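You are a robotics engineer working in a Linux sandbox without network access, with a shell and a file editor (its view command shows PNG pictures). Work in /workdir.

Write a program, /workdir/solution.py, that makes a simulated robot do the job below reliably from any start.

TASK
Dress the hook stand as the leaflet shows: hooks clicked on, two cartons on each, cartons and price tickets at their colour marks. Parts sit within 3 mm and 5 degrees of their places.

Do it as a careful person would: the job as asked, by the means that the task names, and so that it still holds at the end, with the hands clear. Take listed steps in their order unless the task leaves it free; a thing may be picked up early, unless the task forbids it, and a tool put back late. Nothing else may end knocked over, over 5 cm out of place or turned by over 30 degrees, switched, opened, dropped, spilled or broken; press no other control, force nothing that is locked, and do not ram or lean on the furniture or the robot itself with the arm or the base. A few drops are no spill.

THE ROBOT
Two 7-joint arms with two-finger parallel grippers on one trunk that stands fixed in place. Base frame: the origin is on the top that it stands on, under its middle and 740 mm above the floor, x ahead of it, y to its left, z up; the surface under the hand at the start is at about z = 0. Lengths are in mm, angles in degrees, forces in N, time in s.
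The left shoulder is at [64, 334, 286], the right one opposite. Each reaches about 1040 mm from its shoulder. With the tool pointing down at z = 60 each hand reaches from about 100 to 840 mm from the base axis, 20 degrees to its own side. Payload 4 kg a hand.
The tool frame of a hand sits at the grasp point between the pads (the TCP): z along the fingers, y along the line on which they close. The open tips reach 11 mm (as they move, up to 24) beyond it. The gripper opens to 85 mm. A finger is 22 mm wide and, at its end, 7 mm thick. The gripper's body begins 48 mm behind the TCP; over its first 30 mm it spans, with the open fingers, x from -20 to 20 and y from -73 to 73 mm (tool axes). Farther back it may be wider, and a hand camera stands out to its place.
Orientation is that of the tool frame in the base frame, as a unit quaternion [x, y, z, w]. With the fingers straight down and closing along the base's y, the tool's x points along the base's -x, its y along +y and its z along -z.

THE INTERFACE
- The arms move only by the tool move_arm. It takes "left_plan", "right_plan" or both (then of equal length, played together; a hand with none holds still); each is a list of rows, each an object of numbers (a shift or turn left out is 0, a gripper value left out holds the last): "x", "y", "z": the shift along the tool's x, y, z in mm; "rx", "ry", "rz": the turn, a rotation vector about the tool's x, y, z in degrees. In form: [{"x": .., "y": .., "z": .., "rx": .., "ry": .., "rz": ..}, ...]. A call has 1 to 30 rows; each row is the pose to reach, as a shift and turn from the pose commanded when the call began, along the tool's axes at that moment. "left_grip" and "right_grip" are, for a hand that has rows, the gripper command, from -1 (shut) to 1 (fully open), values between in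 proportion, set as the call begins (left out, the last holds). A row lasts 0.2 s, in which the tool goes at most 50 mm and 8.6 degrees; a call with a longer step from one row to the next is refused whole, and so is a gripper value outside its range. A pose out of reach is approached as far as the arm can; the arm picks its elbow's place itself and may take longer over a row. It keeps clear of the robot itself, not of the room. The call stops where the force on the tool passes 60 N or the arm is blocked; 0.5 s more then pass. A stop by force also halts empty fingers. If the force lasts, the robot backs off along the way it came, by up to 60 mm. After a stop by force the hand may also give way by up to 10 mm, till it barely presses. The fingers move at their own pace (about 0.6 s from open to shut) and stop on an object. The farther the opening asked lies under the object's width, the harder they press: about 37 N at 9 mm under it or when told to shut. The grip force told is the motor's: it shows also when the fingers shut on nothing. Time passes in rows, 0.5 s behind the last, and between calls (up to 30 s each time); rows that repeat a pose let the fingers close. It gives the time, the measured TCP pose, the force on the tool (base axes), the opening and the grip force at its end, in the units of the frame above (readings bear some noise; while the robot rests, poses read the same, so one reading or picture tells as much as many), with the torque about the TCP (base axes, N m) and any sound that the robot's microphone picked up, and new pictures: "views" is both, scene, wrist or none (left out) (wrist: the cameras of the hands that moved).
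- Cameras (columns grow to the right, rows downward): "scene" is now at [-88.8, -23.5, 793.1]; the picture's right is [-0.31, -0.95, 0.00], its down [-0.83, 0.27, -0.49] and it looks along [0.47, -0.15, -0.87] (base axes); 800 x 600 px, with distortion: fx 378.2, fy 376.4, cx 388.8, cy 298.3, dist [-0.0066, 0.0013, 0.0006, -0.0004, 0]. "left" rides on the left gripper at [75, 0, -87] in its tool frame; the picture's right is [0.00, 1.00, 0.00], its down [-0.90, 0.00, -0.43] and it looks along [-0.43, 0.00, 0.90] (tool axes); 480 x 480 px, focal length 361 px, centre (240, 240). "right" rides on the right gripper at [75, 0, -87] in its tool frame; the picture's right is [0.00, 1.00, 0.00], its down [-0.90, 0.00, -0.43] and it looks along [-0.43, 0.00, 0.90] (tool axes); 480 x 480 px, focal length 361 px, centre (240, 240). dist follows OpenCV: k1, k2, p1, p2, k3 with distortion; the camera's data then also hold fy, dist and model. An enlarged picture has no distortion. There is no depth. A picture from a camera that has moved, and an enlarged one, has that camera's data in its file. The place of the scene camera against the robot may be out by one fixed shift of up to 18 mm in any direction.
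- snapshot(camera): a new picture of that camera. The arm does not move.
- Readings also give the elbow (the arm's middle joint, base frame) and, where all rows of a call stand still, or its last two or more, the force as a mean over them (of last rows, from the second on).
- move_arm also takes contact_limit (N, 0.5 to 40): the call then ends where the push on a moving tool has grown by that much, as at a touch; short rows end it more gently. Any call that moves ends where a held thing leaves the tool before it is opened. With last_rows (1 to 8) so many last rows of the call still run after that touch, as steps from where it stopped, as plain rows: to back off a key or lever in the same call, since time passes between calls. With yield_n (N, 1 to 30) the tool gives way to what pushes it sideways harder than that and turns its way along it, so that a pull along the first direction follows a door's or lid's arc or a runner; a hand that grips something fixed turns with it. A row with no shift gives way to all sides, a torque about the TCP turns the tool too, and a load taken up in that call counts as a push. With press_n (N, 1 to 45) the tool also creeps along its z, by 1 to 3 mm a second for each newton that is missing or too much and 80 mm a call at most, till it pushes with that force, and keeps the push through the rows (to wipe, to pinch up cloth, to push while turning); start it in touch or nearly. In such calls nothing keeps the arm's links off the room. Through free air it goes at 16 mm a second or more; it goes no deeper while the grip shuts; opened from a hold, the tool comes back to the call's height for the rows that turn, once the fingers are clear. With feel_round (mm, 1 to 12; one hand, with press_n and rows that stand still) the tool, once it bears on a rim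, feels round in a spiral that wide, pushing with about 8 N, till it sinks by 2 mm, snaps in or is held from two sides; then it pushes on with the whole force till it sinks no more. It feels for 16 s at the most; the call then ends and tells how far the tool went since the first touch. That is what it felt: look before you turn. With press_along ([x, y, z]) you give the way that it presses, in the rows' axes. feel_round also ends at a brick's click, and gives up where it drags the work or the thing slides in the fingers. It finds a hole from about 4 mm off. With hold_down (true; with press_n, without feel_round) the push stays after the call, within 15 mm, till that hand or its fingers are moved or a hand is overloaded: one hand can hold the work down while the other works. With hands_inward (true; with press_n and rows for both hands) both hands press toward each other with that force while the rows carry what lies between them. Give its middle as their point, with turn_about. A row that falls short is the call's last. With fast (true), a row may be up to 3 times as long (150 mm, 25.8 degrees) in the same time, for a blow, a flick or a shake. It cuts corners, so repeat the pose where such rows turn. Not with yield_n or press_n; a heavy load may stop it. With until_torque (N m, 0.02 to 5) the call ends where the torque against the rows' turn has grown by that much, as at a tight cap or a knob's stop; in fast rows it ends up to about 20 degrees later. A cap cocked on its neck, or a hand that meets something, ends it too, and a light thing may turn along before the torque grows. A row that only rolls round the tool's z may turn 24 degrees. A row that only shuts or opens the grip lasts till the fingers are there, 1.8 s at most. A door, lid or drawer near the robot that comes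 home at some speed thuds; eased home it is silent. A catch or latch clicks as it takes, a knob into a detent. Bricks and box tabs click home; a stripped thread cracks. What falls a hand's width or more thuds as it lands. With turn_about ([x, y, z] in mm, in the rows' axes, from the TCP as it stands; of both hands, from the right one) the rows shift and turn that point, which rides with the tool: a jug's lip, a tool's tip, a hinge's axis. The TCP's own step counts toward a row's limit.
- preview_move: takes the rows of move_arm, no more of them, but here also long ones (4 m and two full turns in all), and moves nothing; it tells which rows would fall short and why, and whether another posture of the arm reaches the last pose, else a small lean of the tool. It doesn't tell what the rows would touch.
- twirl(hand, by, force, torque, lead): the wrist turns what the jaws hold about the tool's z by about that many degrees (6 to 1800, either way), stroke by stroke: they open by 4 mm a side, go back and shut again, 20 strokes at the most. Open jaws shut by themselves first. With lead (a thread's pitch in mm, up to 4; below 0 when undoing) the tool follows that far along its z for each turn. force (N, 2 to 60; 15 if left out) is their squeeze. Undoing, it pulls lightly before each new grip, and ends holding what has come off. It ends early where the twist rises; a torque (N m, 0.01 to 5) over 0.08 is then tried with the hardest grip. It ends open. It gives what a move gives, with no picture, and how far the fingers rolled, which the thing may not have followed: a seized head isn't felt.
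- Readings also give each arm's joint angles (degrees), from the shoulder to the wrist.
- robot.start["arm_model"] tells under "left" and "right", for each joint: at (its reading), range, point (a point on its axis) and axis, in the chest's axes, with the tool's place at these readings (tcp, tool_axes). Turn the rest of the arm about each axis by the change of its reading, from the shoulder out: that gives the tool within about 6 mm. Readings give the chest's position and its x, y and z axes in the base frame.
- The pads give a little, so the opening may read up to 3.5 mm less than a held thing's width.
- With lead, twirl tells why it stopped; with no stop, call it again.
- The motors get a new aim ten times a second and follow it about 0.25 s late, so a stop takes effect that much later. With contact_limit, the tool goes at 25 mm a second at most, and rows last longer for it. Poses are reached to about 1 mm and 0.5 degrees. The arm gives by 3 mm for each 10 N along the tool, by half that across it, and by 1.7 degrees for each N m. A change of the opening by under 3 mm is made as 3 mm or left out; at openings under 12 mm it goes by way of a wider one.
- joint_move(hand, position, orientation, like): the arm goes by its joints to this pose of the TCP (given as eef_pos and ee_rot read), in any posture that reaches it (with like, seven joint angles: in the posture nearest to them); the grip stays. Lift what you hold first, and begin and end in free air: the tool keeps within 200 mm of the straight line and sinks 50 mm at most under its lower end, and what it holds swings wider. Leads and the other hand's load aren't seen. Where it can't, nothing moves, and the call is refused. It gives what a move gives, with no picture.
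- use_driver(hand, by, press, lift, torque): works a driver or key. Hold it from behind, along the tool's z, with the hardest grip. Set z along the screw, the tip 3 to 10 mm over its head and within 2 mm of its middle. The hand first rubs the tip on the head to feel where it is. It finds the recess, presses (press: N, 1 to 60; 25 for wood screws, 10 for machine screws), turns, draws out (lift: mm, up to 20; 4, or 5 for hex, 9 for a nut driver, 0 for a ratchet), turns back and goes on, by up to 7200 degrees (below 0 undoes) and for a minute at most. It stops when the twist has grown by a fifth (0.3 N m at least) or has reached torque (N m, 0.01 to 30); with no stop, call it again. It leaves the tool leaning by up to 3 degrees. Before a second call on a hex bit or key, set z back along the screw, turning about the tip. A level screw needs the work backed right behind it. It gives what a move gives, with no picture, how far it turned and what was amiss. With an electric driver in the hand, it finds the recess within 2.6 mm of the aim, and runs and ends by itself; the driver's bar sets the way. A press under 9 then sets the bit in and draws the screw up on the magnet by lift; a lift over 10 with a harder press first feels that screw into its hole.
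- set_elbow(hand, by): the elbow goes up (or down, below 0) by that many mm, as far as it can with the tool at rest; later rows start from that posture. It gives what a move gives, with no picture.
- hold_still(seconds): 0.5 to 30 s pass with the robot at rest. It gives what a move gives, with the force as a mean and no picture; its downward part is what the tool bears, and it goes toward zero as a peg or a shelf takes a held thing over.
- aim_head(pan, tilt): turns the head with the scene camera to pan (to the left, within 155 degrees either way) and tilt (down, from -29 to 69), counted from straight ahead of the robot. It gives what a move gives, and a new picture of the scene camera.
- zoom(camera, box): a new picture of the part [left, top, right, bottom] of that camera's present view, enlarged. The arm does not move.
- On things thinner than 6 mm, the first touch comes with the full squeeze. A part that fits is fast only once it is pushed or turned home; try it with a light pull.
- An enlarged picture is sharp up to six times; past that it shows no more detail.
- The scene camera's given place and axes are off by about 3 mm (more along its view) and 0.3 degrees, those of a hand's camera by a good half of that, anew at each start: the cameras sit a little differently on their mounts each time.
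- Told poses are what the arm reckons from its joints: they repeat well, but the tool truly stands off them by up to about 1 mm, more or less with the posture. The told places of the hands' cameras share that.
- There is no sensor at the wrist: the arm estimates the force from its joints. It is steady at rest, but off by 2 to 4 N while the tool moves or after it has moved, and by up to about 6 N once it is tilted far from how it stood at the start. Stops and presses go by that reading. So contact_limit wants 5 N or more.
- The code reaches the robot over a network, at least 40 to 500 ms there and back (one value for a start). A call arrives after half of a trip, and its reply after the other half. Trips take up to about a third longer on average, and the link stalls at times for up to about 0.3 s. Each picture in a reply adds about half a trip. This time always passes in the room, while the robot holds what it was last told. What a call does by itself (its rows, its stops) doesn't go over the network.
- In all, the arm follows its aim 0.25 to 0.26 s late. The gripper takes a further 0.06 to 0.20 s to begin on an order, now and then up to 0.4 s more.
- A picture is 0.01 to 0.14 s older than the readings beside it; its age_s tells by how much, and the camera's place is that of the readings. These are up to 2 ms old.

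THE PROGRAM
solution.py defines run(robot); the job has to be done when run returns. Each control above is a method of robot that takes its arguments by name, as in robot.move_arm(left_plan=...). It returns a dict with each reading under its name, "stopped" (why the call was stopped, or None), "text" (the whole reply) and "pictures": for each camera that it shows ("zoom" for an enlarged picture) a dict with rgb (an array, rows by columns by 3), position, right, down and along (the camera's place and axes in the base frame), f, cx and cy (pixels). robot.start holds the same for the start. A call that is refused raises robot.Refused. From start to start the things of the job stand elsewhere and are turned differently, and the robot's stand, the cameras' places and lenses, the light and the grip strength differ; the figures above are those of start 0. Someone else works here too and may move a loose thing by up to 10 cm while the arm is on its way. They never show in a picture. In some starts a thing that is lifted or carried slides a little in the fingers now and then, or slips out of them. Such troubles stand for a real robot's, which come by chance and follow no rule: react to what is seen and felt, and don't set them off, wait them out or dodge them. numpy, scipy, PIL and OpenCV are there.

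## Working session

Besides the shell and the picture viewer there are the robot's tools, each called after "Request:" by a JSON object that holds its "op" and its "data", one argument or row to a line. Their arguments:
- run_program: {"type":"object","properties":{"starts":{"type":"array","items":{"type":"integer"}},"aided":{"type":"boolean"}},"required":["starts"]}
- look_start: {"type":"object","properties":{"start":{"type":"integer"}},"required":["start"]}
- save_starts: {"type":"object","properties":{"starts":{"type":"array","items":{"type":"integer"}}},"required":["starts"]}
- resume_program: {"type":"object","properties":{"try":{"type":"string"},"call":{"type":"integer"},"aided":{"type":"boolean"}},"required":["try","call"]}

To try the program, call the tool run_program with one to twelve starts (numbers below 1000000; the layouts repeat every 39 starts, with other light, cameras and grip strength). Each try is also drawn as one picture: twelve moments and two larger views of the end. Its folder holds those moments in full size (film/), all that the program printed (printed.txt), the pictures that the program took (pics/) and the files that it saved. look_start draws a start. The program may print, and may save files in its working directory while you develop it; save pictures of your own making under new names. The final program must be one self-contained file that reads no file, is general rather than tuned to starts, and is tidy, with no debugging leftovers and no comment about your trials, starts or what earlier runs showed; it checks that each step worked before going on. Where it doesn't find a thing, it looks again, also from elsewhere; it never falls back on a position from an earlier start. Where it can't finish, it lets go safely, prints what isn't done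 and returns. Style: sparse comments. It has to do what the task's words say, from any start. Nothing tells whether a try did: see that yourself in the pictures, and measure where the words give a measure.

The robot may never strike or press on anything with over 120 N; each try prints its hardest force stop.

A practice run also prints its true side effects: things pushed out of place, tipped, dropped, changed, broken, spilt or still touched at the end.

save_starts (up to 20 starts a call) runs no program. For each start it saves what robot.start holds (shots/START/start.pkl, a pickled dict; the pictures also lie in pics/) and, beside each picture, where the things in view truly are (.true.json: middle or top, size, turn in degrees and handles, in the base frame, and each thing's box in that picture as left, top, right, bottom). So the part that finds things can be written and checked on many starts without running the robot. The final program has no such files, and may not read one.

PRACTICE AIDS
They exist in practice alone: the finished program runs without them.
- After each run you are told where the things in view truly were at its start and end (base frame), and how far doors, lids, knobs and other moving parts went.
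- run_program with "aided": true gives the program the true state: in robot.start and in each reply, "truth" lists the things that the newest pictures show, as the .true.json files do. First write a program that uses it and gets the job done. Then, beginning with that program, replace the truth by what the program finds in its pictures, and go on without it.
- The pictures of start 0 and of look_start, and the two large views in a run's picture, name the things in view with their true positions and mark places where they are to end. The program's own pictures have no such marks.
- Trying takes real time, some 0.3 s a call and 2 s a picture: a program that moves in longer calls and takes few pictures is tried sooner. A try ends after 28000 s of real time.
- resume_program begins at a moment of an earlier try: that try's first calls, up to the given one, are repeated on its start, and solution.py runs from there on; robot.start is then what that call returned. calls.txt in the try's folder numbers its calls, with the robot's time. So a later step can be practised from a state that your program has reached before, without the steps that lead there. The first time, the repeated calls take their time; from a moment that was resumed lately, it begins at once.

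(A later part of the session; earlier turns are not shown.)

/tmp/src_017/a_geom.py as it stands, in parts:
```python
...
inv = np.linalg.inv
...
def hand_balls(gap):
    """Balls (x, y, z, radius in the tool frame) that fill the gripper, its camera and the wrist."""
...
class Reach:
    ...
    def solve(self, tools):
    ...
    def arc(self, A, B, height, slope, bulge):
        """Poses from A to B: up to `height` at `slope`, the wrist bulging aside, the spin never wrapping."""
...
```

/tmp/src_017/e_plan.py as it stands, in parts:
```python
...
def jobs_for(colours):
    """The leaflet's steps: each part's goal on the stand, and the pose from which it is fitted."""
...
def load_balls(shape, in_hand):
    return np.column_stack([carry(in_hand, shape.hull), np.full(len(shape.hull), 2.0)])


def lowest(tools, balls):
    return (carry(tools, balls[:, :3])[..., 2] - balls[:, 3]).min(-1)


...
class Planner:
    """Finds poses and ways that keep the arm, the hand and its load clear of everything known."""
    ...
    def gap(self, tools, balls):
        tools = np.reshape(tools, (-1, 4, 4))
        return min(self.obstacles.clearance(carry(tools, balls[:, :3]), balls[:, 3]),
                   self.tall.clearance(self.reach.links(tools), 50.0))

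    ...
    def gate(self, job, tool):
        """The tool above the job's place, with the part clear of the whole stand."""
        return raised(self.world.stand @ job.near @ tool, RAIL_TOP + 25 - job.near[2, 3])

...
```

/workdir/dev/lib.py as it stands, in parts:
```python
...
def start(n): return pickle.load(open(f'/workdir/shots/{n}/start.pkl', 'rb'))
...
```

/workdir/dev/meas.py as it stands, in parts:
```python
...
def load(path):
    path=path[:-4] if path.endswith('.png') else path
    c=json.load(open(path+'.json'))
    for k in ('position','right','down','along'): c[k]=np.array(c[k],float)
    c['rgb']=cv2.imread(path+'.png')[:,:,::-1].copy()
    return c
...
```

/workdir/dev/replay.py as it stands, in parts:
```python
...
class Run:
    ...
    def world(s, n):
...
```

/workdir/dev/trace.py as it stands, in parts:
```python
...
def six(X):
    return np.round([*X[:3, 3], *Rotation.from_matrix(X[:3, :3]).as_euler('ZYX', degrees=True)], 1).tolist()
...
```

```bash
cd /workdir && cat > /tmp/r1.py <<'E'
import sys,re; sys.path.insert(0,'/workdir/dev')
from replay import *
for run,n,jn in (('017_start6',179,'front yellow carton'),('017_start9',100,'back blue carton'),('017_start10',248,'yellow ticket')):
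    r=Run(run); n=max(m for m in r.snap if m<=n); W=r.world(n); d=r.snap[n]
    job=[j for j in jobs_for(W.colours) if j.name==jn][0]
    P=Planner(W.reach,W,(W.load,)); A=d['tool']; B=P.gate(job,inv(d['in_hand']))
    balls=np.vstack([hand_balls(round(d['gap'])),load_balls(W.load.shape,d['in_hand'])])
    print(run,n,six(A),W.reach.solve(A)[0].round(),W.reach.room(A),'->',six(B),W.reach.solve(B)[0].round(),'gaps',P.gap(A,balls),P.gap(B,balls), 'low',lowest(A,balls))
    ends=np.array([A,B])
    for rise,bulge in itertools.product((0,30,70,120),(0,60,-60,130,-130)):
        way=W.reach.arc(A,B,ends[:,2,3].max()+rise,3.0,bulge)
        q,room,_=W.reach.solve(way); g=np.array([P.gap(M,balls) for M in way])
        print('  ',rise,bulge,len(way),'room',room.min().round(1),room.argmin(),q[room.argmin()].round(),'low',lowest(way,balls).min().round(),'gap',g.min().round(),g.argmin())
E
python3 /tmp/r1.py 2>&1 | awk 'NR%21==1 || NR%21==2|| NR%21==3|| NR%21==4|| NR%21==7 || NR%21==12 || NR%21==17'
```

```text
017_start6 179 [500.2, 159.0, 200.4, 122.9, 20.4, -179.9] [[ 57.  65.   0.  20.  19. 103.  69.]] 1.1483098183107288 -> [411.7, -121.7, 269.1, 0.2, 20.4, -179.9] [[ 24.  29.   0.  78.  -8.  91. -23.]] gaps 60.0 36.57819862464971 low 129.35388482815108
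   0 0 19 room -3.4 2 [ 55.  63.   0.  11.  19. 114.  67.] low 144.0 gap 37.0 18
   0 60 19 room -11.4 2 [ 55.  68.   0.   0.  20. 120.  69.] low 144.0 gap 37.0 18
   0 -60 20 room -1.1 0 [ 57.  66.   0.  16.  19. 106.  70.] low 144.0 gap 35.0 15
   30 0 20 room -13.5 3 [ 55.  67.   0.   0.  20. 121.  70.] low 144.0 gap 37.0 19
   70 0 22 room -21.0 5 [ 54.  62.   0.   0.  19. 126.  65.] low 144.0 gap 37.0 21
   120 0 26 room -32.8 10 [ 49.  57.   0.   0.  14. 134.  47.] low 144.0 gap 37.0 25
017_start9 100 [419.5, -758.5, 200.2, -35.1, 20.2, -179.9] [[-48.  56.   0.  39.   4. 105.  13.]] 10.373741215970501 -> [408.2, -206.2, 268.6, 0.4, 19.6, -179.7] [[ 15.  24.   0.  86.  -5.  89. -14.]] gaps 60.0 36.57819862464965 low 129.86754534889855
   0 0 28 room -0.5 2 [-46.  52.   0.  35.   4. 112.  12.] low 145.0 gap 36.0 23
   0 60 28 room 1.3 2 [-47.  51.   0.  38.   4. 111.  12.] low 145.0 gap 31.0 16
   0 -60 28 room -2.6 2 [-46.  53.   0.  33.   4. 114.  13.] low 145.0 gap 37.0 27
   30 0 29 room -6.7 3 [-46.  52.   0.  31.   4. 116.  13.] low 145.0 gap 37.0 28
   70 0 31 room -16.8 5 [-45.  50.   0.  26.   4. 123.  12.] low 145.0 gap 37.0 30
   120 0 35 room -31.1 8 [-43.  50.   0.  17.   4. 133.  12.] low 145.0 gap 37.0 34
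017_start10 248 [14.4, -127.6, 173.6, -159.7, 37.2, -179.9] [[148.  15.   0. 136.  34.  60.  27.]] 1.9970729288895939 -> [281.3, -171.0, 240.2, 0.3, 35.3, -179.7] [[ 22.  24.   0. 100. -12.  89. -17.]] gaps 50.95577170533994 47.72471252750386 low 131.92329548994368
   0 0 35 room 2.0 0 [148.  12.   0. 134.  32.  63.  30.] low 147.0 gap -50.0 18
   0 60 28 room 2.0 0 [148.  12.   0. 134.  32.  63.  30.] low 147.0 gap -11.0 11
   0 -60 40 room -7.1 19 [ 87. -25.  -0. 145.  14.  87.  22.] low 147.0 gap -55.0 24
   30 0 35 room 2.0 0 [148.  12.   0. 134.  32.  63.  30.] low 147.0 gap -49.0 19
   70 0 36 room 2.0 0 [148.  12.   0. 134.  32.  63.  30.] low 147.0 gap -36.0 21
   120 0 39 room 2.0 0 [148.  12.   0. 134.  32.  63.  30.] low 147.0 gap -25.0 22
```

```bash
cd /workdir && grep "^\[\(13[7-9]\|14[0-9]\|15[0-9]\|17[0-9]\|19[0-2]\|22[4-9]\|23[0-8]\) " runs/017_start11/trace.txt | grep -v "stand \|gap\|travel\|off \|examine back\|line up" | cut -c1-170; python3 dev/replay.py 017_start11 139 143 144 145 146 147 150 174 175 176 177 230; python3 -c "
import pickle; s=pickle.load(open('shots/0/start.pkl','rb')); print(s['arm_model']['right']['range'])"
```

```text
[139  326.0]   load False [-0.2, 0.6, -0.0, 0.1, -0.3, 0.3] [  0.97 120.     0.95] 1
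[140  329.9]   ! stopped in row 16 (right hand): the held thing left the tool; the commanded pose is now the measured one ['heard: thud']
[140  329.9] trouble stopped in row 16 (right hand): the held thing left the tool; the commanded pose is now the measured one
[141  331.4] dropped [ 313. -330.    0.]
[142  332.6]   examine front red carton [-40.9, -1.9, -4.7, 1.7, 1.0, -0.6] [ 0.57 54.    0.47] 9
[142  332.6] ===== front green carton
[142  332.6] take green [360.7, -641.8, -0.2, -64.5, 0.2, 0.2] worth 24.0 lean [0.0, 20.0, 180.0] 76 2 None
[144  337.2]   part [359.8, -641.3, -1.0, 115.3, -0.1, 0.0] [  0.92 135.     0.84] 1.3
[148  344.9]   load False [0.4, 0.7, -0.1, -0.0, 0.2, 0.3] [  0.97 113.     0.74] 1
[149  347.9]   load True [0.1, 0.0, 0.0, -0.0, -0.1, 0.1] [  0.96 113.     0.76] 1
[154  357.5]   examine front green carton [-0.2, 0.5, -0.2, -0.2, -0.8, 0.1] [ 0.99 87.    0.77] 1
[154  357.5] ===== front blue carton
[154  357.5] take blue [299.8, 182.0, -0.4, 37.7, -0.6, -0.5] worth 24.0 lean [0.0, 20.0, 180.0] 76 2 None
[155  360.8]   part [298.4, 181.4, -1.9, 37.6, -0.0, -0.1] [  1.   134.     0.92] 2.4
[159  368.1]   load False [-0.9, 0.3, -0.2, -0.0, 0.4, -0.0] [  0.96 117.     0.93] 1
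[170  391.6]   load False [-1.3, 0.4, 1.3, 0.0, 0.1, 0.0] [  0.98 118.     0.98] 1
[171  394.7]   load True [-0.1, 0.1, -0.1, 0.0, 0.1, 0.1] [  0.92 108.     0.99] 1
[176  404.2]   examine front yellow carton [0.9, -0.4, -0.2, -0.0, -0.8, 0.0] [ 0.98 94.    0.91] 1
[176  404.2] ===== front red carton
[176  404.2] TROUBLE there is no way to take the part
[177  406.5] ===== front red carton
[178  411.1]   found 372 red [301.7, -336.5, 12.0, -180.0, 0.6, -0.1] [ 0.66 61.    0.96]
[178  411.1] hunt [ 220. -340.   20.] 16
[178  411.1] take red [301.7, -336.5, 12.0, 0.0, -0.6, 0.1] worth 22.5 lean [0.0, 27.5, 180.0] 76 2 None
[179  415.7]   part [301.6, -336.6, 11.1, 179.8, 0.1, -0.1] [ 0.94 95.    0.9 ] 1.2
[192  442.5]   examine front red carton [0.8, 0.1, 0.2, -0.7, -0.6, -0.2] [  0.97 187.     0.88] 1
[192  442.5]   examine front green carton [-0.2, 0.9, 0.3, 0.2, -0.3, -0.1] [  0.87 202.     0.82] 1
[192  442.5]   examine front blue carton [0.5, 0.3, 0.1, 0.5, -0.5, -0.0] [  0.77 186.     0.87] 9
[192  442.5]   examine front yellow carton [1.0, -0.4, 0.1, 0.1, -0.6, 0.1] [  0.94 189.     0.92] 1
[192  442.5] ===== red ticket
[192  442.5] TROUBLE there is no way to take the part
[224  514.0]   examine yellow ticket [-0.2, -0.3, -0.9, -0.3, 0.4, -0.2] [ 1.   56.    0.94] 1
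[224  514.0] ===== red ticket
[225  518.5] hunt [120. 120.  20.] 15
[227  528.5] hunt [  40. -480.   20.] 15
[230  539.6] hunt [   0. -320.   20.] 15
[236  555.5] hunt [  80. -640.   20.] 15
[237  560.0] hunt [-240. -440.   20.] 15
[238  566.0] hunt [ 160. -360.   20.] 15
[238  566.0] TROUBLE there is no way to take the part
[[-175.0, 175.0], [-126.0, 126.0], [-175.0, 175.0], [2.0, 145.0], [-175.0, 175.0], [-117.0, 117.0], [-175.0, 175.0]]
```

View /tmp/m.png

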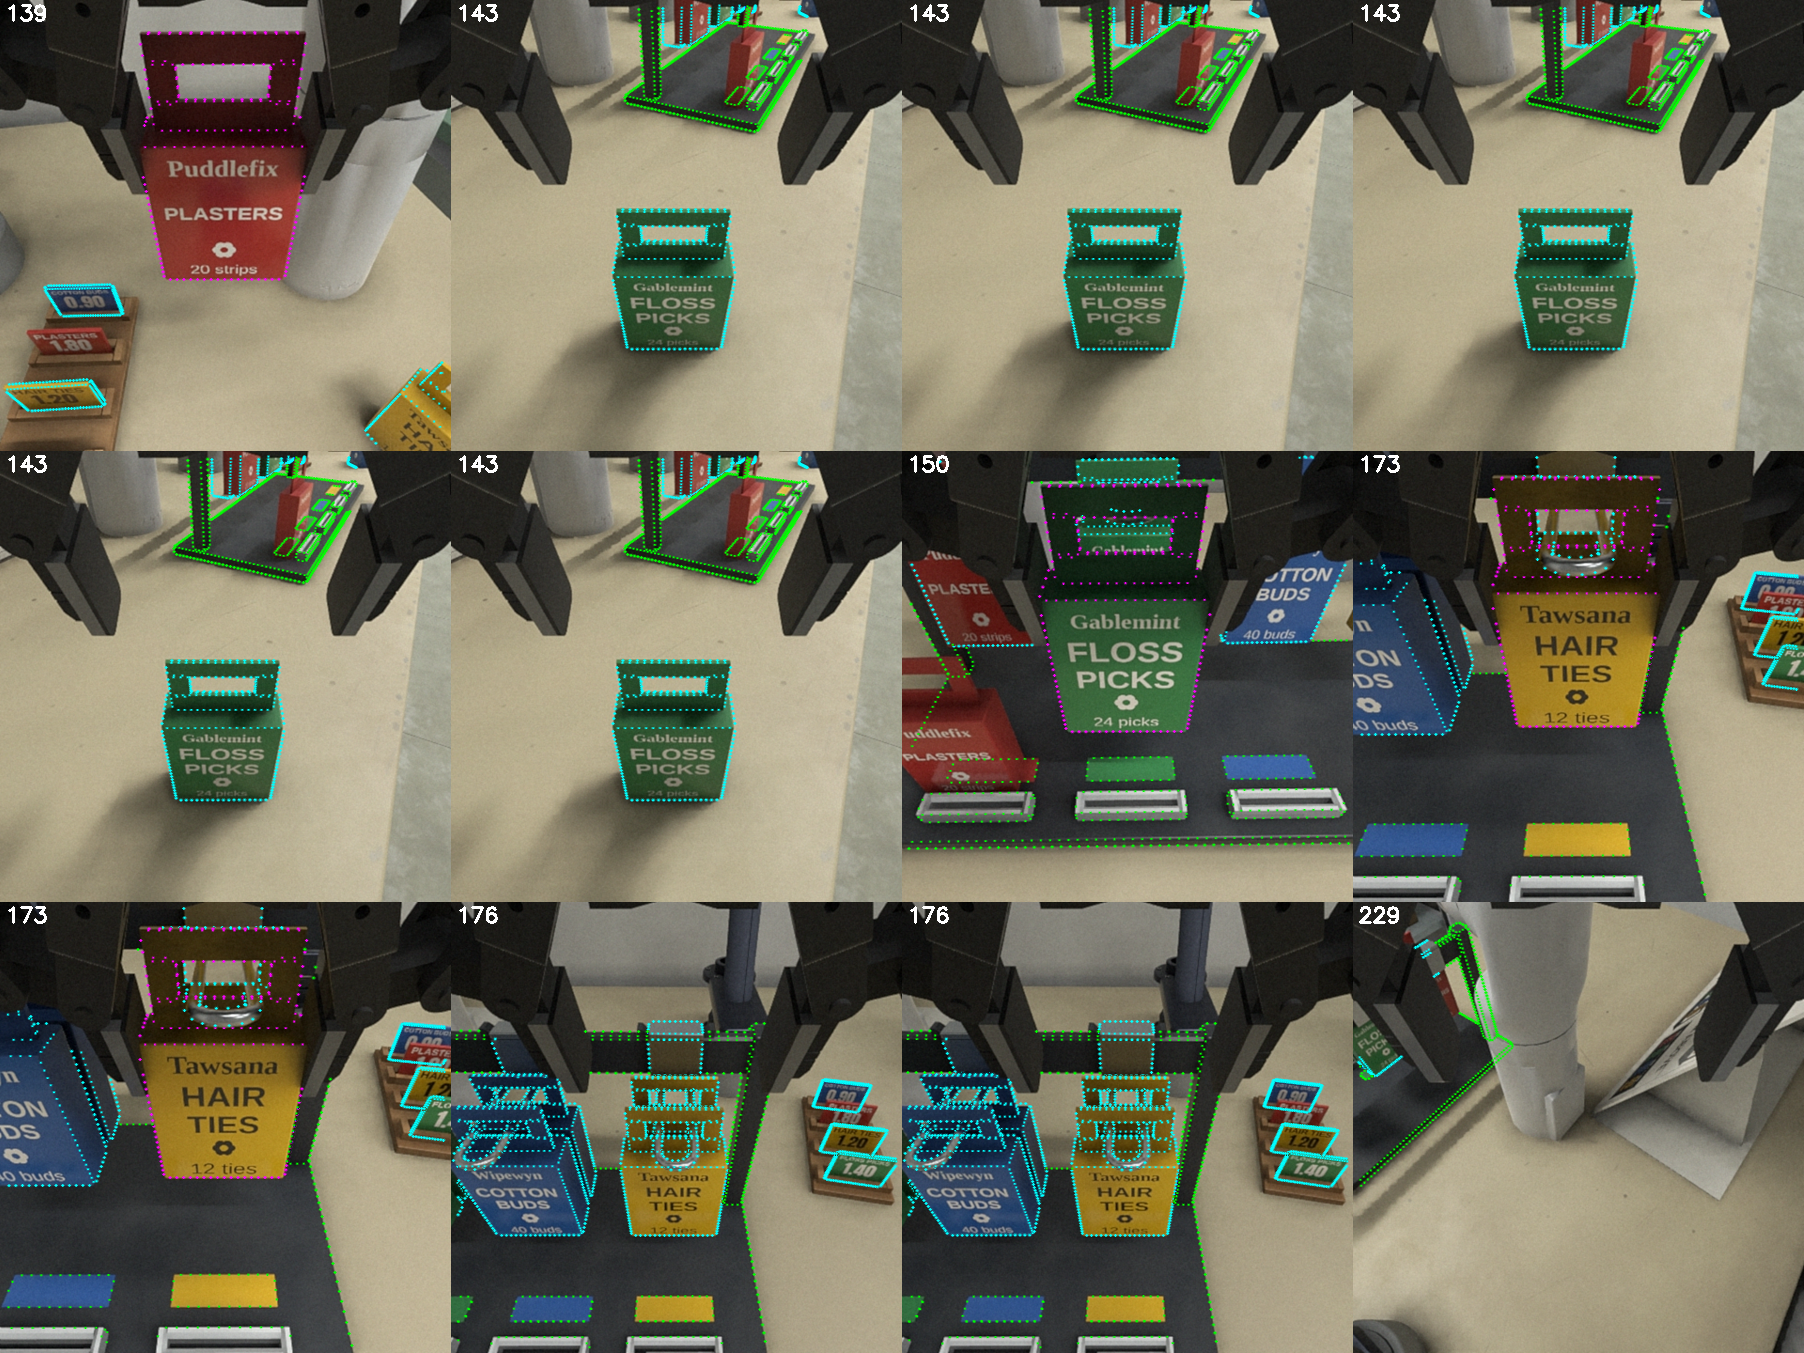

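```bash
cd /workdir && wc -l src/*.py dev/*.py && cat src/a_geom.py
```

```text
   346 src/a_geom.py
   314 src/b_sight.py
   127 src/c_arm.py
   304 src/d_world.py
   225 src/e_plan.py
   599 src/f_work.py
    52 dev/ba.py
    89 dev/base.py
    10 dev/cr.py
    10 dev/crop.py
    11 dev/edit.py
    18 dev/inhand.py
    31 dev/kin.py
    82 dev/lib.py
    62 dev/meas.py
    17 dev/mont.py
    62 dev/replay.py
    15 dev/sum.py
    32 dev/t3.py
    39 dev/trace.py
  2445 total
"""Dress the hook stand in the leaflet's order: hooks, back cartons, front cartons, tickets.

Lengths are in mm and angles in degrees; poses are 4 x 4 matrices in the base frame.
"""
import contextlib
import copy
import functools
import itertools
import math
from collections import Counter, namedtuple

import cv2
import numpy as np
from scipy.spatial.transform import Rotation


class Trouble(Exception):
    """A step did not work out; the caller looks again and plans anew."""


# ---------------------------------------------------------------- geometry

def pose(x=0.0, y=0.0, z=0.0, yaw=0.0, pitch=0.0, roll=0.0):
    a, b, c = math.radians(yaw), math.radians(pitch), math.radians(roll)
    ca, sa, cb, sb, cc, sc = math.cos(a), math.sin(a), math.cos(b), math.sin(b), math.cos(c), math.sin(c)
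    return np.array([[ca * cb, ca * sb * sc - sa * cc, ca * sb * cc + sa * sc, x],
                     [sa * cb, sa * sb * sc + ca * cc, sa * sb * cc - ca * sc, y],
                     [-sb, cb * sc, cb * cc, z],
                     [0.0, 0.0, 0.0, 1.0]])


def frame(position, axes=np.eye(3)):
    M = np.eye(4)
    M[:3, :3], M[:3, 3] = axes, position
    return M


inv = np.linalg.inv


def carry(M, points):
    """Points taken through one pose or through a stack of poses."""
    points = np.asarray(points, float)
    shift = M[..., :3, 3] if points.ndim == 1 else M[..., None, :3, 3]
    return points @ np.swapaxes(M[..., :3, :3], -1, -2) + shift


def unit(v):
    return v / (np.linalg.norm(v, axis=-1, keepdims=True) + 1e-9)


def moved(M, shift):
    return frame(M[:3, 3] + shift, M[:3, :3])


def raised(M, dz):
    return moved(M, (0.0, 0.0, dz))


def heading(M):
    return math.degrees(math.atan2(M[1, 0], M[0, 0]))


def level(X, z):
    return pose(*X[:2, 3], z, heading(X))


def apart(A, B, at=(0.0, 0.0, 0.0)):
    """Distance (of the point `at`) and angle between two poses."""
    cosine = (np.trace(A[:3, :3].T @ B[:3, :3]) - 1) / 2
    return np.linalg.norm(carry(A, at) - carry(B, at)), math.degrees(math.acos(np.clip(cosine, -1, 1)))


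def between(A, B, s):
    turn = Rotation.from_matrix(A[:3, :3].T @ B[:3, :3]).as_rotvec()
    return frame(A[:3, 3] + s * (B[:3, 3] - A[:3, 3]), A[:3, :3] @ Rotation.from_rotvec(s * turn).as_matrix())


def line(A, B, step, turn=8.0):
    """Poses from A (left out) to B."""
    distance, angle = apart(A, B)
    n = max(1, math.ceil(distance / step), math.ceil(angle / turn))
    return [between(A, B, i / n) for i in range(1, n + 1)]


def box(xs, ys, zs, place=np.eye(4)):
    span = np.array([xs, ys, zs], float)
    return place @ frame(span.mean(1)), np.abs(span[:, 1] - span[:, 0]) / 2


class Boxes:
    def __init__(self, boxes):
        boxes = list(boxes)
        self.frames = np.array([b[0] for b in boxes]).reshape(-1, 4, 4)
        self.halves = np.array([b[1] for b in boxes]).reshape(-1, 3)

    def __iter__(self):
        return zip(self.frames, self.halves)

    def at(self, X):
        return list(zip(X @ self.frames, self.halves))

    def local(self, points, pick=slice(None)):
        F = self.frames[pick]
        return (points[None] - F[:, None, :3, 3]) @ F[:, :3, :3]

    def clearance(self, centres, radii):
        """Smallest gap between any of these balls and any box."""
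        radii = np.broadcast_to(radii, centres.shape[:-1]).ravel()
        centres = centres.reshape(-1, 3)
        extent = (np.abs(self.frames[:, :3, :3]) @ self.halves[..., None])[..., 0]
        middle, gap = self.frames[:, :3, 3], 60.0
        low, high = (centres - radii[:, None]).min(0) - gap, (centres + radii[:, None]).max(0) + gap
        near = np.all((middle + extent > low) & (middle - extent < high), axis=1)
        if not near.any():
            return gap
        out = np.abs(self.local(centres, near)) - self.halves[near, None]
        distance = np.linalg.norm(np.maximum(out, 0), axis=2) + np.minimum(out.max(2), 0)
        return min(gap, float((distance - radii).min()))

    def crossed(self, eye, points, until=1.0, grow=0.0):
        """Which sight lines from the eye to the points (times `until`) run through a box."""
        if not len(self.frames) or not len(points):
            return np.zeros(len(points), bool)
        start = self.local(eye[None])
        way = self.local(points) - start
        way[np.abs(way) < 1e-9] = 1e-9
        half = self.halves[:, None] + grow
        a, b = (-half - start) / way, (half - start) / way
        enter, leave = np.minimum(a, b).max(2), np.maximum(a, b).min(2)
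        return ((enter < leave) & (enter < until) & (leave > 0)).any(0)


# ---------------------------------------------------------------- the things

class Shape:
    """Boxes that bound a thing, and points along the edges by which a camera knows it."""

    def __init__(self, solid, drawn, middle, bevels=(), wire=None, step=3.0, rests=(), two_faced=False):
        self.solid, self.drawn = Boxes(solid), Boxes(drawn)
        self.middle = np.array(middle, float)
        self.twins = [pose(), pose(yaw=180)] if two_faced else [pose()]
        rows, inner = [], []
        for (F, half), bevel in itertools.zip_longest(self.drawn, bevels, fillvalue=0.0):
            ticks = [np.linspace(-0.75, 0.75, 2 + int(h / step / 2)) * h if h > 4 else [0] for h in half]
            inner += list(carry(F, list(itertools.product(*ticks))))
            for a in np.flatnonzero(half > 0.7 * step):
                b, c = (a + 1) % 3, (a + 2) % 3
                n = max(2, round(2 * (half[a] - 1) / step))
                for sb, sc, t in itertools.product((-1, 1), (-1, 1), (np.arange(n) + 0.5) / n * 2 - 1):
                    p = np.zeros(3)
                    p[[a, b, c]] = t * (half[a] - 1), sb * half[b], sc * half[c]
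                    rows.append([*carry(F, p), *F[:3, a], *(sb * F[:3, b]), *(sc * F[:3, c]), bevel, 0])
        if wire is not None:
            for (p, q), side in itertools.product(zip(wire, wire[1:]), (-1, 1)):
                rows.append([*((p + q) / 2), *unit(q - p), *np.zeros(6), WIRE, side])
        rows = np.array(rows)
        self.points, self.along, self.face_a, self.face_b = np.split(rows[:, :12], 4, axis=1)
        self.radius, self.side = rows[:, 12], rows[:, 13]
        self.hull, self.inner = self.points[::max(1, len(rows) // 70)], np.array(inner)
        self.rests = [self.laid(turn) for turn in rests]

    def laid(self, turn):
        """The thing so turned and lying on z = 0, its middle over the origin."""
        lowest = (carry(turn, self.points)[:, 2] - WIRE * np.abs(self.side)).min()
        x, y, _ = carry(turn, self.middle)
        return moved(turn, (-x, -y, -lowest))

    def is_level(self, X):
        return any(rest[2, :3] @ X[2, :3] > 0.998 for rest in self.rests)

    def differs(self, A, B):
        """How far the thing's edges move from one pose to the other."""
        return min(np.linalg.norm(carry(A @ twin, self.hull) - carry(B, self.hull), axis=1).max() for twin in self.twins)


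# Stand: origin on the table under the middle of the rail, x to its front.
STATIONS = (-129.0, -43.0, 43.0, 129.0)
PLATE, RAIL_TOP, HOOK_SEAT = 12.0, 175.0, 151.0
SLOT_X, SLOT_TOP = 118.0, 21.7
MARKS = [box((84, 100), (y - 27, y + 27), (PLATE - 1, PLATE + 0.05)) for y in STATIONS]
CARTON_X = (27.3, 55.3)
# Hook: origin under the middle of the clip, x along the loop.
WIRE, WIRE_SLOPE, HOOK_TIP = 2.0, 5.0, 85.0
LOOP = pose(7.15, 0, 2.0, pitch=-WIRE_SLOPE)
# Carton and ticket: origin under their middle, x through their faces.
EYE_LOW, EYE_TOP = 78.0, 89.0
COLOURS = ("red", "green", "blue", "yellow")


def make_stand():
    body = [box((-35, 135), (-190, 190), (1.2, PLATE)), box((-4, 4), (-172, 172), (HOOK_SEAT - 0.3, RAIL_TOP - 1.7))]
    body += [box((-8, 8), (172 * s, 188 * s), (PLATE, 178)) for s in (-1, 1)]
    body += [box((SLOT_X - 6, SLOT_X + 6), (y - 30.2, y + 30.2), (PLATE, SLOT_TOP)) for y in STATIONS]
    body += [box((-2.5, 2.5), (-172, 172), (RAIL_TOP - 3, RAIL_TOP - 0.3))]
    ribs = [box((-4, 4), (y + 15.8 * s, y + 21.8 * s), (RAIL_TOP - 2, RAIL_TOP + 5)) for y in STATIONS for s in (-1, 1)]
    return Shape(body + ribs, body + MARKS, (60, 0, 60), bevels=(3, 0, 2, 2), step=5.0)


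def make_hook():
    clip = [box((4.15 * s, 7.15 * s), (-15, 15), (0, 24)) for s in (-1, 1)] + [box((-7.15, 7.15), (-15, 15), (24, 28))]
    side = np.linspace(1, 68, 23)
    bend = np.radians(np.linspace(-90, 90, 9)[1:-1])
    wire = [(s, -8, 0) for s in side] + [(68 + 8 * math.cos(a), 8 * math.sin(a), 0) for a in bend]
    wire += [(s, 8, 0) for s in side[::-1]]
    loop = [box((0, 74), (6 * s, 10 * s), (-2, 2), LOOP) for s in (-1, 1)] + [box((73, 78), (-8, 8), (-2, 2), LOOP)]
    rests = [pose(pitch=WIRE_SLOPE), pose(pitch=-90), pose(pitch=4, roll=90), pose(pitch=4, roll=-90),
             pose(roll=180), pose(pitch=13, roll=180)]
    return Shape(clip + loop, clip, (30, 0, 10), bevels=(0, 0, 1), wire=carry(LOOP, wire), rests=rests)


def make_carton():
    body, tab = box((-11, 11), (-27, 27), (0, 68)), (-0.7, 0.7)
    rim = [box(tab, (-23, 23), (68, EYE_LOW)), box(tab, (-23, 23), (EYE_TOP, 97))]
    rim += [box(tab, (14 * s, 23 * s), (EYE_LOW - 1, EYE_TOP + 1)) for s in (-1, 1)]
    return Shape([body, box(tab, (-23, 23), (68, 97))], [body] + rim, (0, 0, 45),
                 rests=[pose(), pose(pitch=-90), pose(roll=90)], two_faced=True)


def make_ticket():
    card = [box((-1.5, 1.5), (-25, 25), (0, 38))]
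    return Shape(card, card, (0, 0, 19), step=2.0, rests=[pose(), pose(pitch=-90)], two_faced=True)


STAND, HOOK, CARTON, TICKET = make_stand(), make_hook(), make_carton(), make_ticket()
RACK_FLOOR = 8.0
POCKET = Boxes([box((-6, 6), (-30, 30), (-RACK_FLOOR, 9))])


# ---------------------------------------------------------------- the hand

FULL_GAP = 85.0
CAMERA = frame((75, 0, -87), np.array([[0, 1, 0], [-0.9023, 0, -0.4311], [-0.4311, 0, 0.9023]]).T)
CAMERA_SQUINT = 25.54
HIGH = 420.0


def tip_reach(gap):
    """How far the finger tips stand beyond the TCP at this opening."""
    return math.sqrt(57.5 ** 2 - (gap / 2 - 5.7) ** 2) - 33.0


@functools.lru_cache(maxsize=64)
def hand_balls(gap):
    """Balls (x, y, z, radius in the tool frame) that fill the gripper, its camera and the wrist."""
    g, t = gap / 2, tip_reach(gap)
    knuckle = np.array([np.interp(gap, (0, 34, 58, 85), (56, 61, 62.5, 62)),
                        np.interp(gap, (0, 34, 58, 85), (-61, -70, -77, -87))])
    heel, outer, root = np.array([g + 7.5, t - 43]), np.array([g + 25.5, t - 50]), np.array([13.0, -78.0])
    finger = [(x, g + 3.6, t - 3.5 - z, 3.6) for x in (-7.5, -2.5, 2.5, 7.5) for z in range(0, 31, 6)]
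    finger += [(x, g + 8, t - z, 5.5) for x in (-3, 3) for z in (10, 18, 26, 34)]
    for a, b, n, xs in ((heel, outer, 2, (-7, 7)), (outer, knuckle, 6, (-7, 7)), (heel, root, 5, (-13, 0, 13))):
        finger += [(x, *(a + (b - a) * s), 7.0) for x in xs for s in np.linspace(0, 1, n + 1)[:n + (b is knuckle)]]
    finger += [(0, 10, -63, 15), (0, 23, -80, 20), (0, 48, -80, 9), (56, 11, -149, 17), (56, 33, -149, 17)]
    body = [(0, 0, -z, 40) for z in (120, 150, 185, 220)] + [(0, 0, -z, 48) for z in (265, 309)]
    body += [(-42, 0, -92, 19), (-42, 0, -112, 19), (81, 0, -100, 21), (48, 0, -118, 9), (62, 0, -112, 9)]
    finger = np.array(finger)
    return np.vstack([finger, finger * (1, -1, 1, 1), body])


def pinch(tip, lean, width, turn=0.0):
    """Tool pose that puts the finger tips at `tip`, closing along y, wrist and camera leaning toward +x."""
    return pose(yaw=turn) @ pose(*tip, pitch=lean, roll=180) @ pose(z=-tip_reach(width))


def looking(target, distance, side, slant):
    """Tool pose whose camera sees the target from the heading `side`, `slant` away from straight above."""
    R = pose(yaw=side, pitch=slant - CAMERA_SQUINT, roll=180)
    return moved(R, np.array(target, float) - carry(R @ CAMERA, (0, 0, distance)))


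class Reach:
    """The arm with its elbow up: joint angles, room to the joint limits and where the links lie."""

    def __init__(self, model, chest):
        points = np.array(model["point"]) + chest
        self.shoulder = np.array([points[0, 0], points[0, 1], points[1, 2]])
        self.upper = np.linalg.norm(points[3] - points[1])
        self.fore = np.linalg.norm(points[5] - points[3])
        self.hand = np.linalg.norm(np.array(model["tcp"]) + chest - points[5])
        self.sense = np.sign(model["axis"][0][2])
        self.home = pose(self.shoulder[0] + 360, self.shoulder[1], HIGH, roll=180)

    def wrist(self, tools):
        return tools[..., :3, 3] - self.hand * tools[..., :3, 2]

    def solve(self, tools):
        tools = np.reshape(tools, (-1, 4, 4))
        w = self.wrist(tools) - self.shoulder
        out, d = np.hypot(w[:, 0], w[:, 1]), np.linalg.norm(w, axis=1)
        swing = np.arctan2(w[:, 1], w[:, 0])
        bend = np.arccos(np.clip((d ** 2 - self.upper ** 2 - self.fore ** 2) / (2 * self.upper * self.fore), -1, 1))
        lift = np.arctan2(out, w[:, 2]) - np.arctan2(self.fore * np.sin(bend), self.upper + self.fore * np.cos(bend))
        forearm = Rotation.from_euler("ZY", np.stack([swing, lift + bend], 1)).as_matrix()
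        Q = np.swapaxes(forearm, 1, 2) @ tools[:, :3, :3]
        twist, nod = np.arctan2(Q[:, 1, 2], Q[:, 0, 2]), np.arccos(np.clip(Q[:, 2, 2], -1, 1))
        spin = np.arctan2(-Q[:, 2, 1], Q[:, 2, 0])
        s = self.sense
        q = np.degrees(np.stack([s * swing, lift, 0 * lift, bend, -s * twist, nod, -s * spin], 1))
        room = np.min([150 - np.abs(q[:, 0]), q[:, 1] + 30, (q[:, 3] - 18) / 2, (143 - q[:, 3]) * 2.5,
                       110 - np.abs(q[:, 4]), q[:, 5] - 14, (112 - q[:, 5]) * 1.5, (166 - np.abs(q[:, 6])) / 2,
                       (out - 120) / 4], axis=0)
        elbow = self.shoulder + self.upper * np.stack(
            [np.sin(lift) * np.cos(swing), np.sin(lift) * np.sin(swing), np.cos(lift)], 1)
        return q, room, elbow

    def room(self, tools):
        return float(self.solve(tools)[1].min())

    def lean(self, tools):
        """The upper arm's least angle from upright. Far below zero, the arm tends to wind up as it swings."""
        return float(self.solve(tools)[0][:, 1].min())

    def links(self, tools):
        elbow = self.solve(tools)[2][:, None]
        wrist = self.wrist(np.reshape(tools, (-1, 4, 4)))[:, None]
        s = np.linspace(0, 1, 5)[None, :, None]
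        return np.concatenate([wrist + (elbow - wrist) * s, elbow + (self.shoulder - elbow) * s[:, 1:3]], axis=1)

    def split(self, tool):
        """The tool's turn as tilt and spin against the direction in which the arm points."""
        w = self.wrist(tool) - self.shoulder
        R = (pose(yaw=math.degrees(math.atan2(w[1], w[0])), roll=180)[:3, :3]).T @ tool[:3, :3]
        axis = np.cross((0, 0, 1), R[:, 2])
        tilt = unit(axis) * math.atan2(np.linalg.norm(axis), R[2, 2])
        rest = Rotation.from_rotvec(tilt).as_matrix().T @ R
        return np.append(tilt, math.atan2(rest[1, 0], rest[0, 0]))

    def arc(self, A, B, height, slope, bulge):
        """Poses from A to B: up to `height` at `slope`, the wrist bulging aside, the spin never wrapping."""
        a, b = self.wrist(A)[:2], self.wrist(B)[:2]
        from_turn, to_turn = self.split(A), self.split(B)
        length = np.linalg.norm(b - a)
        run = max(length, np.linalg.norm((B - A)[:2, 3]), 30.0)
        n = math.ceil(max(run / 25, np.degrees(np.linalg.norm(to_turn - from_turn)) / 8, 3))
        s = np.linspace(0, 1, n + 1)
        aside = unit(np.array([a[1] - b[1], b[0] - a[0]]))
        xy = a + np.outer(s, b - a) + np.outer(bulge * np.sin(np.pi * s), aside)
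        turn = from_turn + np.outer(s, to_turn - from_turn)
        out = xy - self.shoulder[:2]
        R = (Rotation.from_euler("ZX", np.stack([np.arctan2(out[:, 1], out[:, 0]), 0 * s + np.pi], 1))
             * Rotation.from_rotvec(turn[:, :3]) * Rotation.from_rotvec(np.outer(turn[:, 3], (0, 0, 1)))).as_matrix()
        z = np.minimum(height, np.minimum(A[2, 3] + slope * (run * s + 5), B[2, 3] + slope * (run * (1 - s) + 5)))
        z = np.maximum(z, A[2, 3] + s * (B[2, 3] - A[2, 3]))
        way = [frame((*(p + self.hand * r[:2, 2]), h), r) for p, r, h in zip(xy, R, z)]
        return np.array([M for P, Q in zip([A] + way, way + [B]) for M in line(P, Q, 30, 12)])
```

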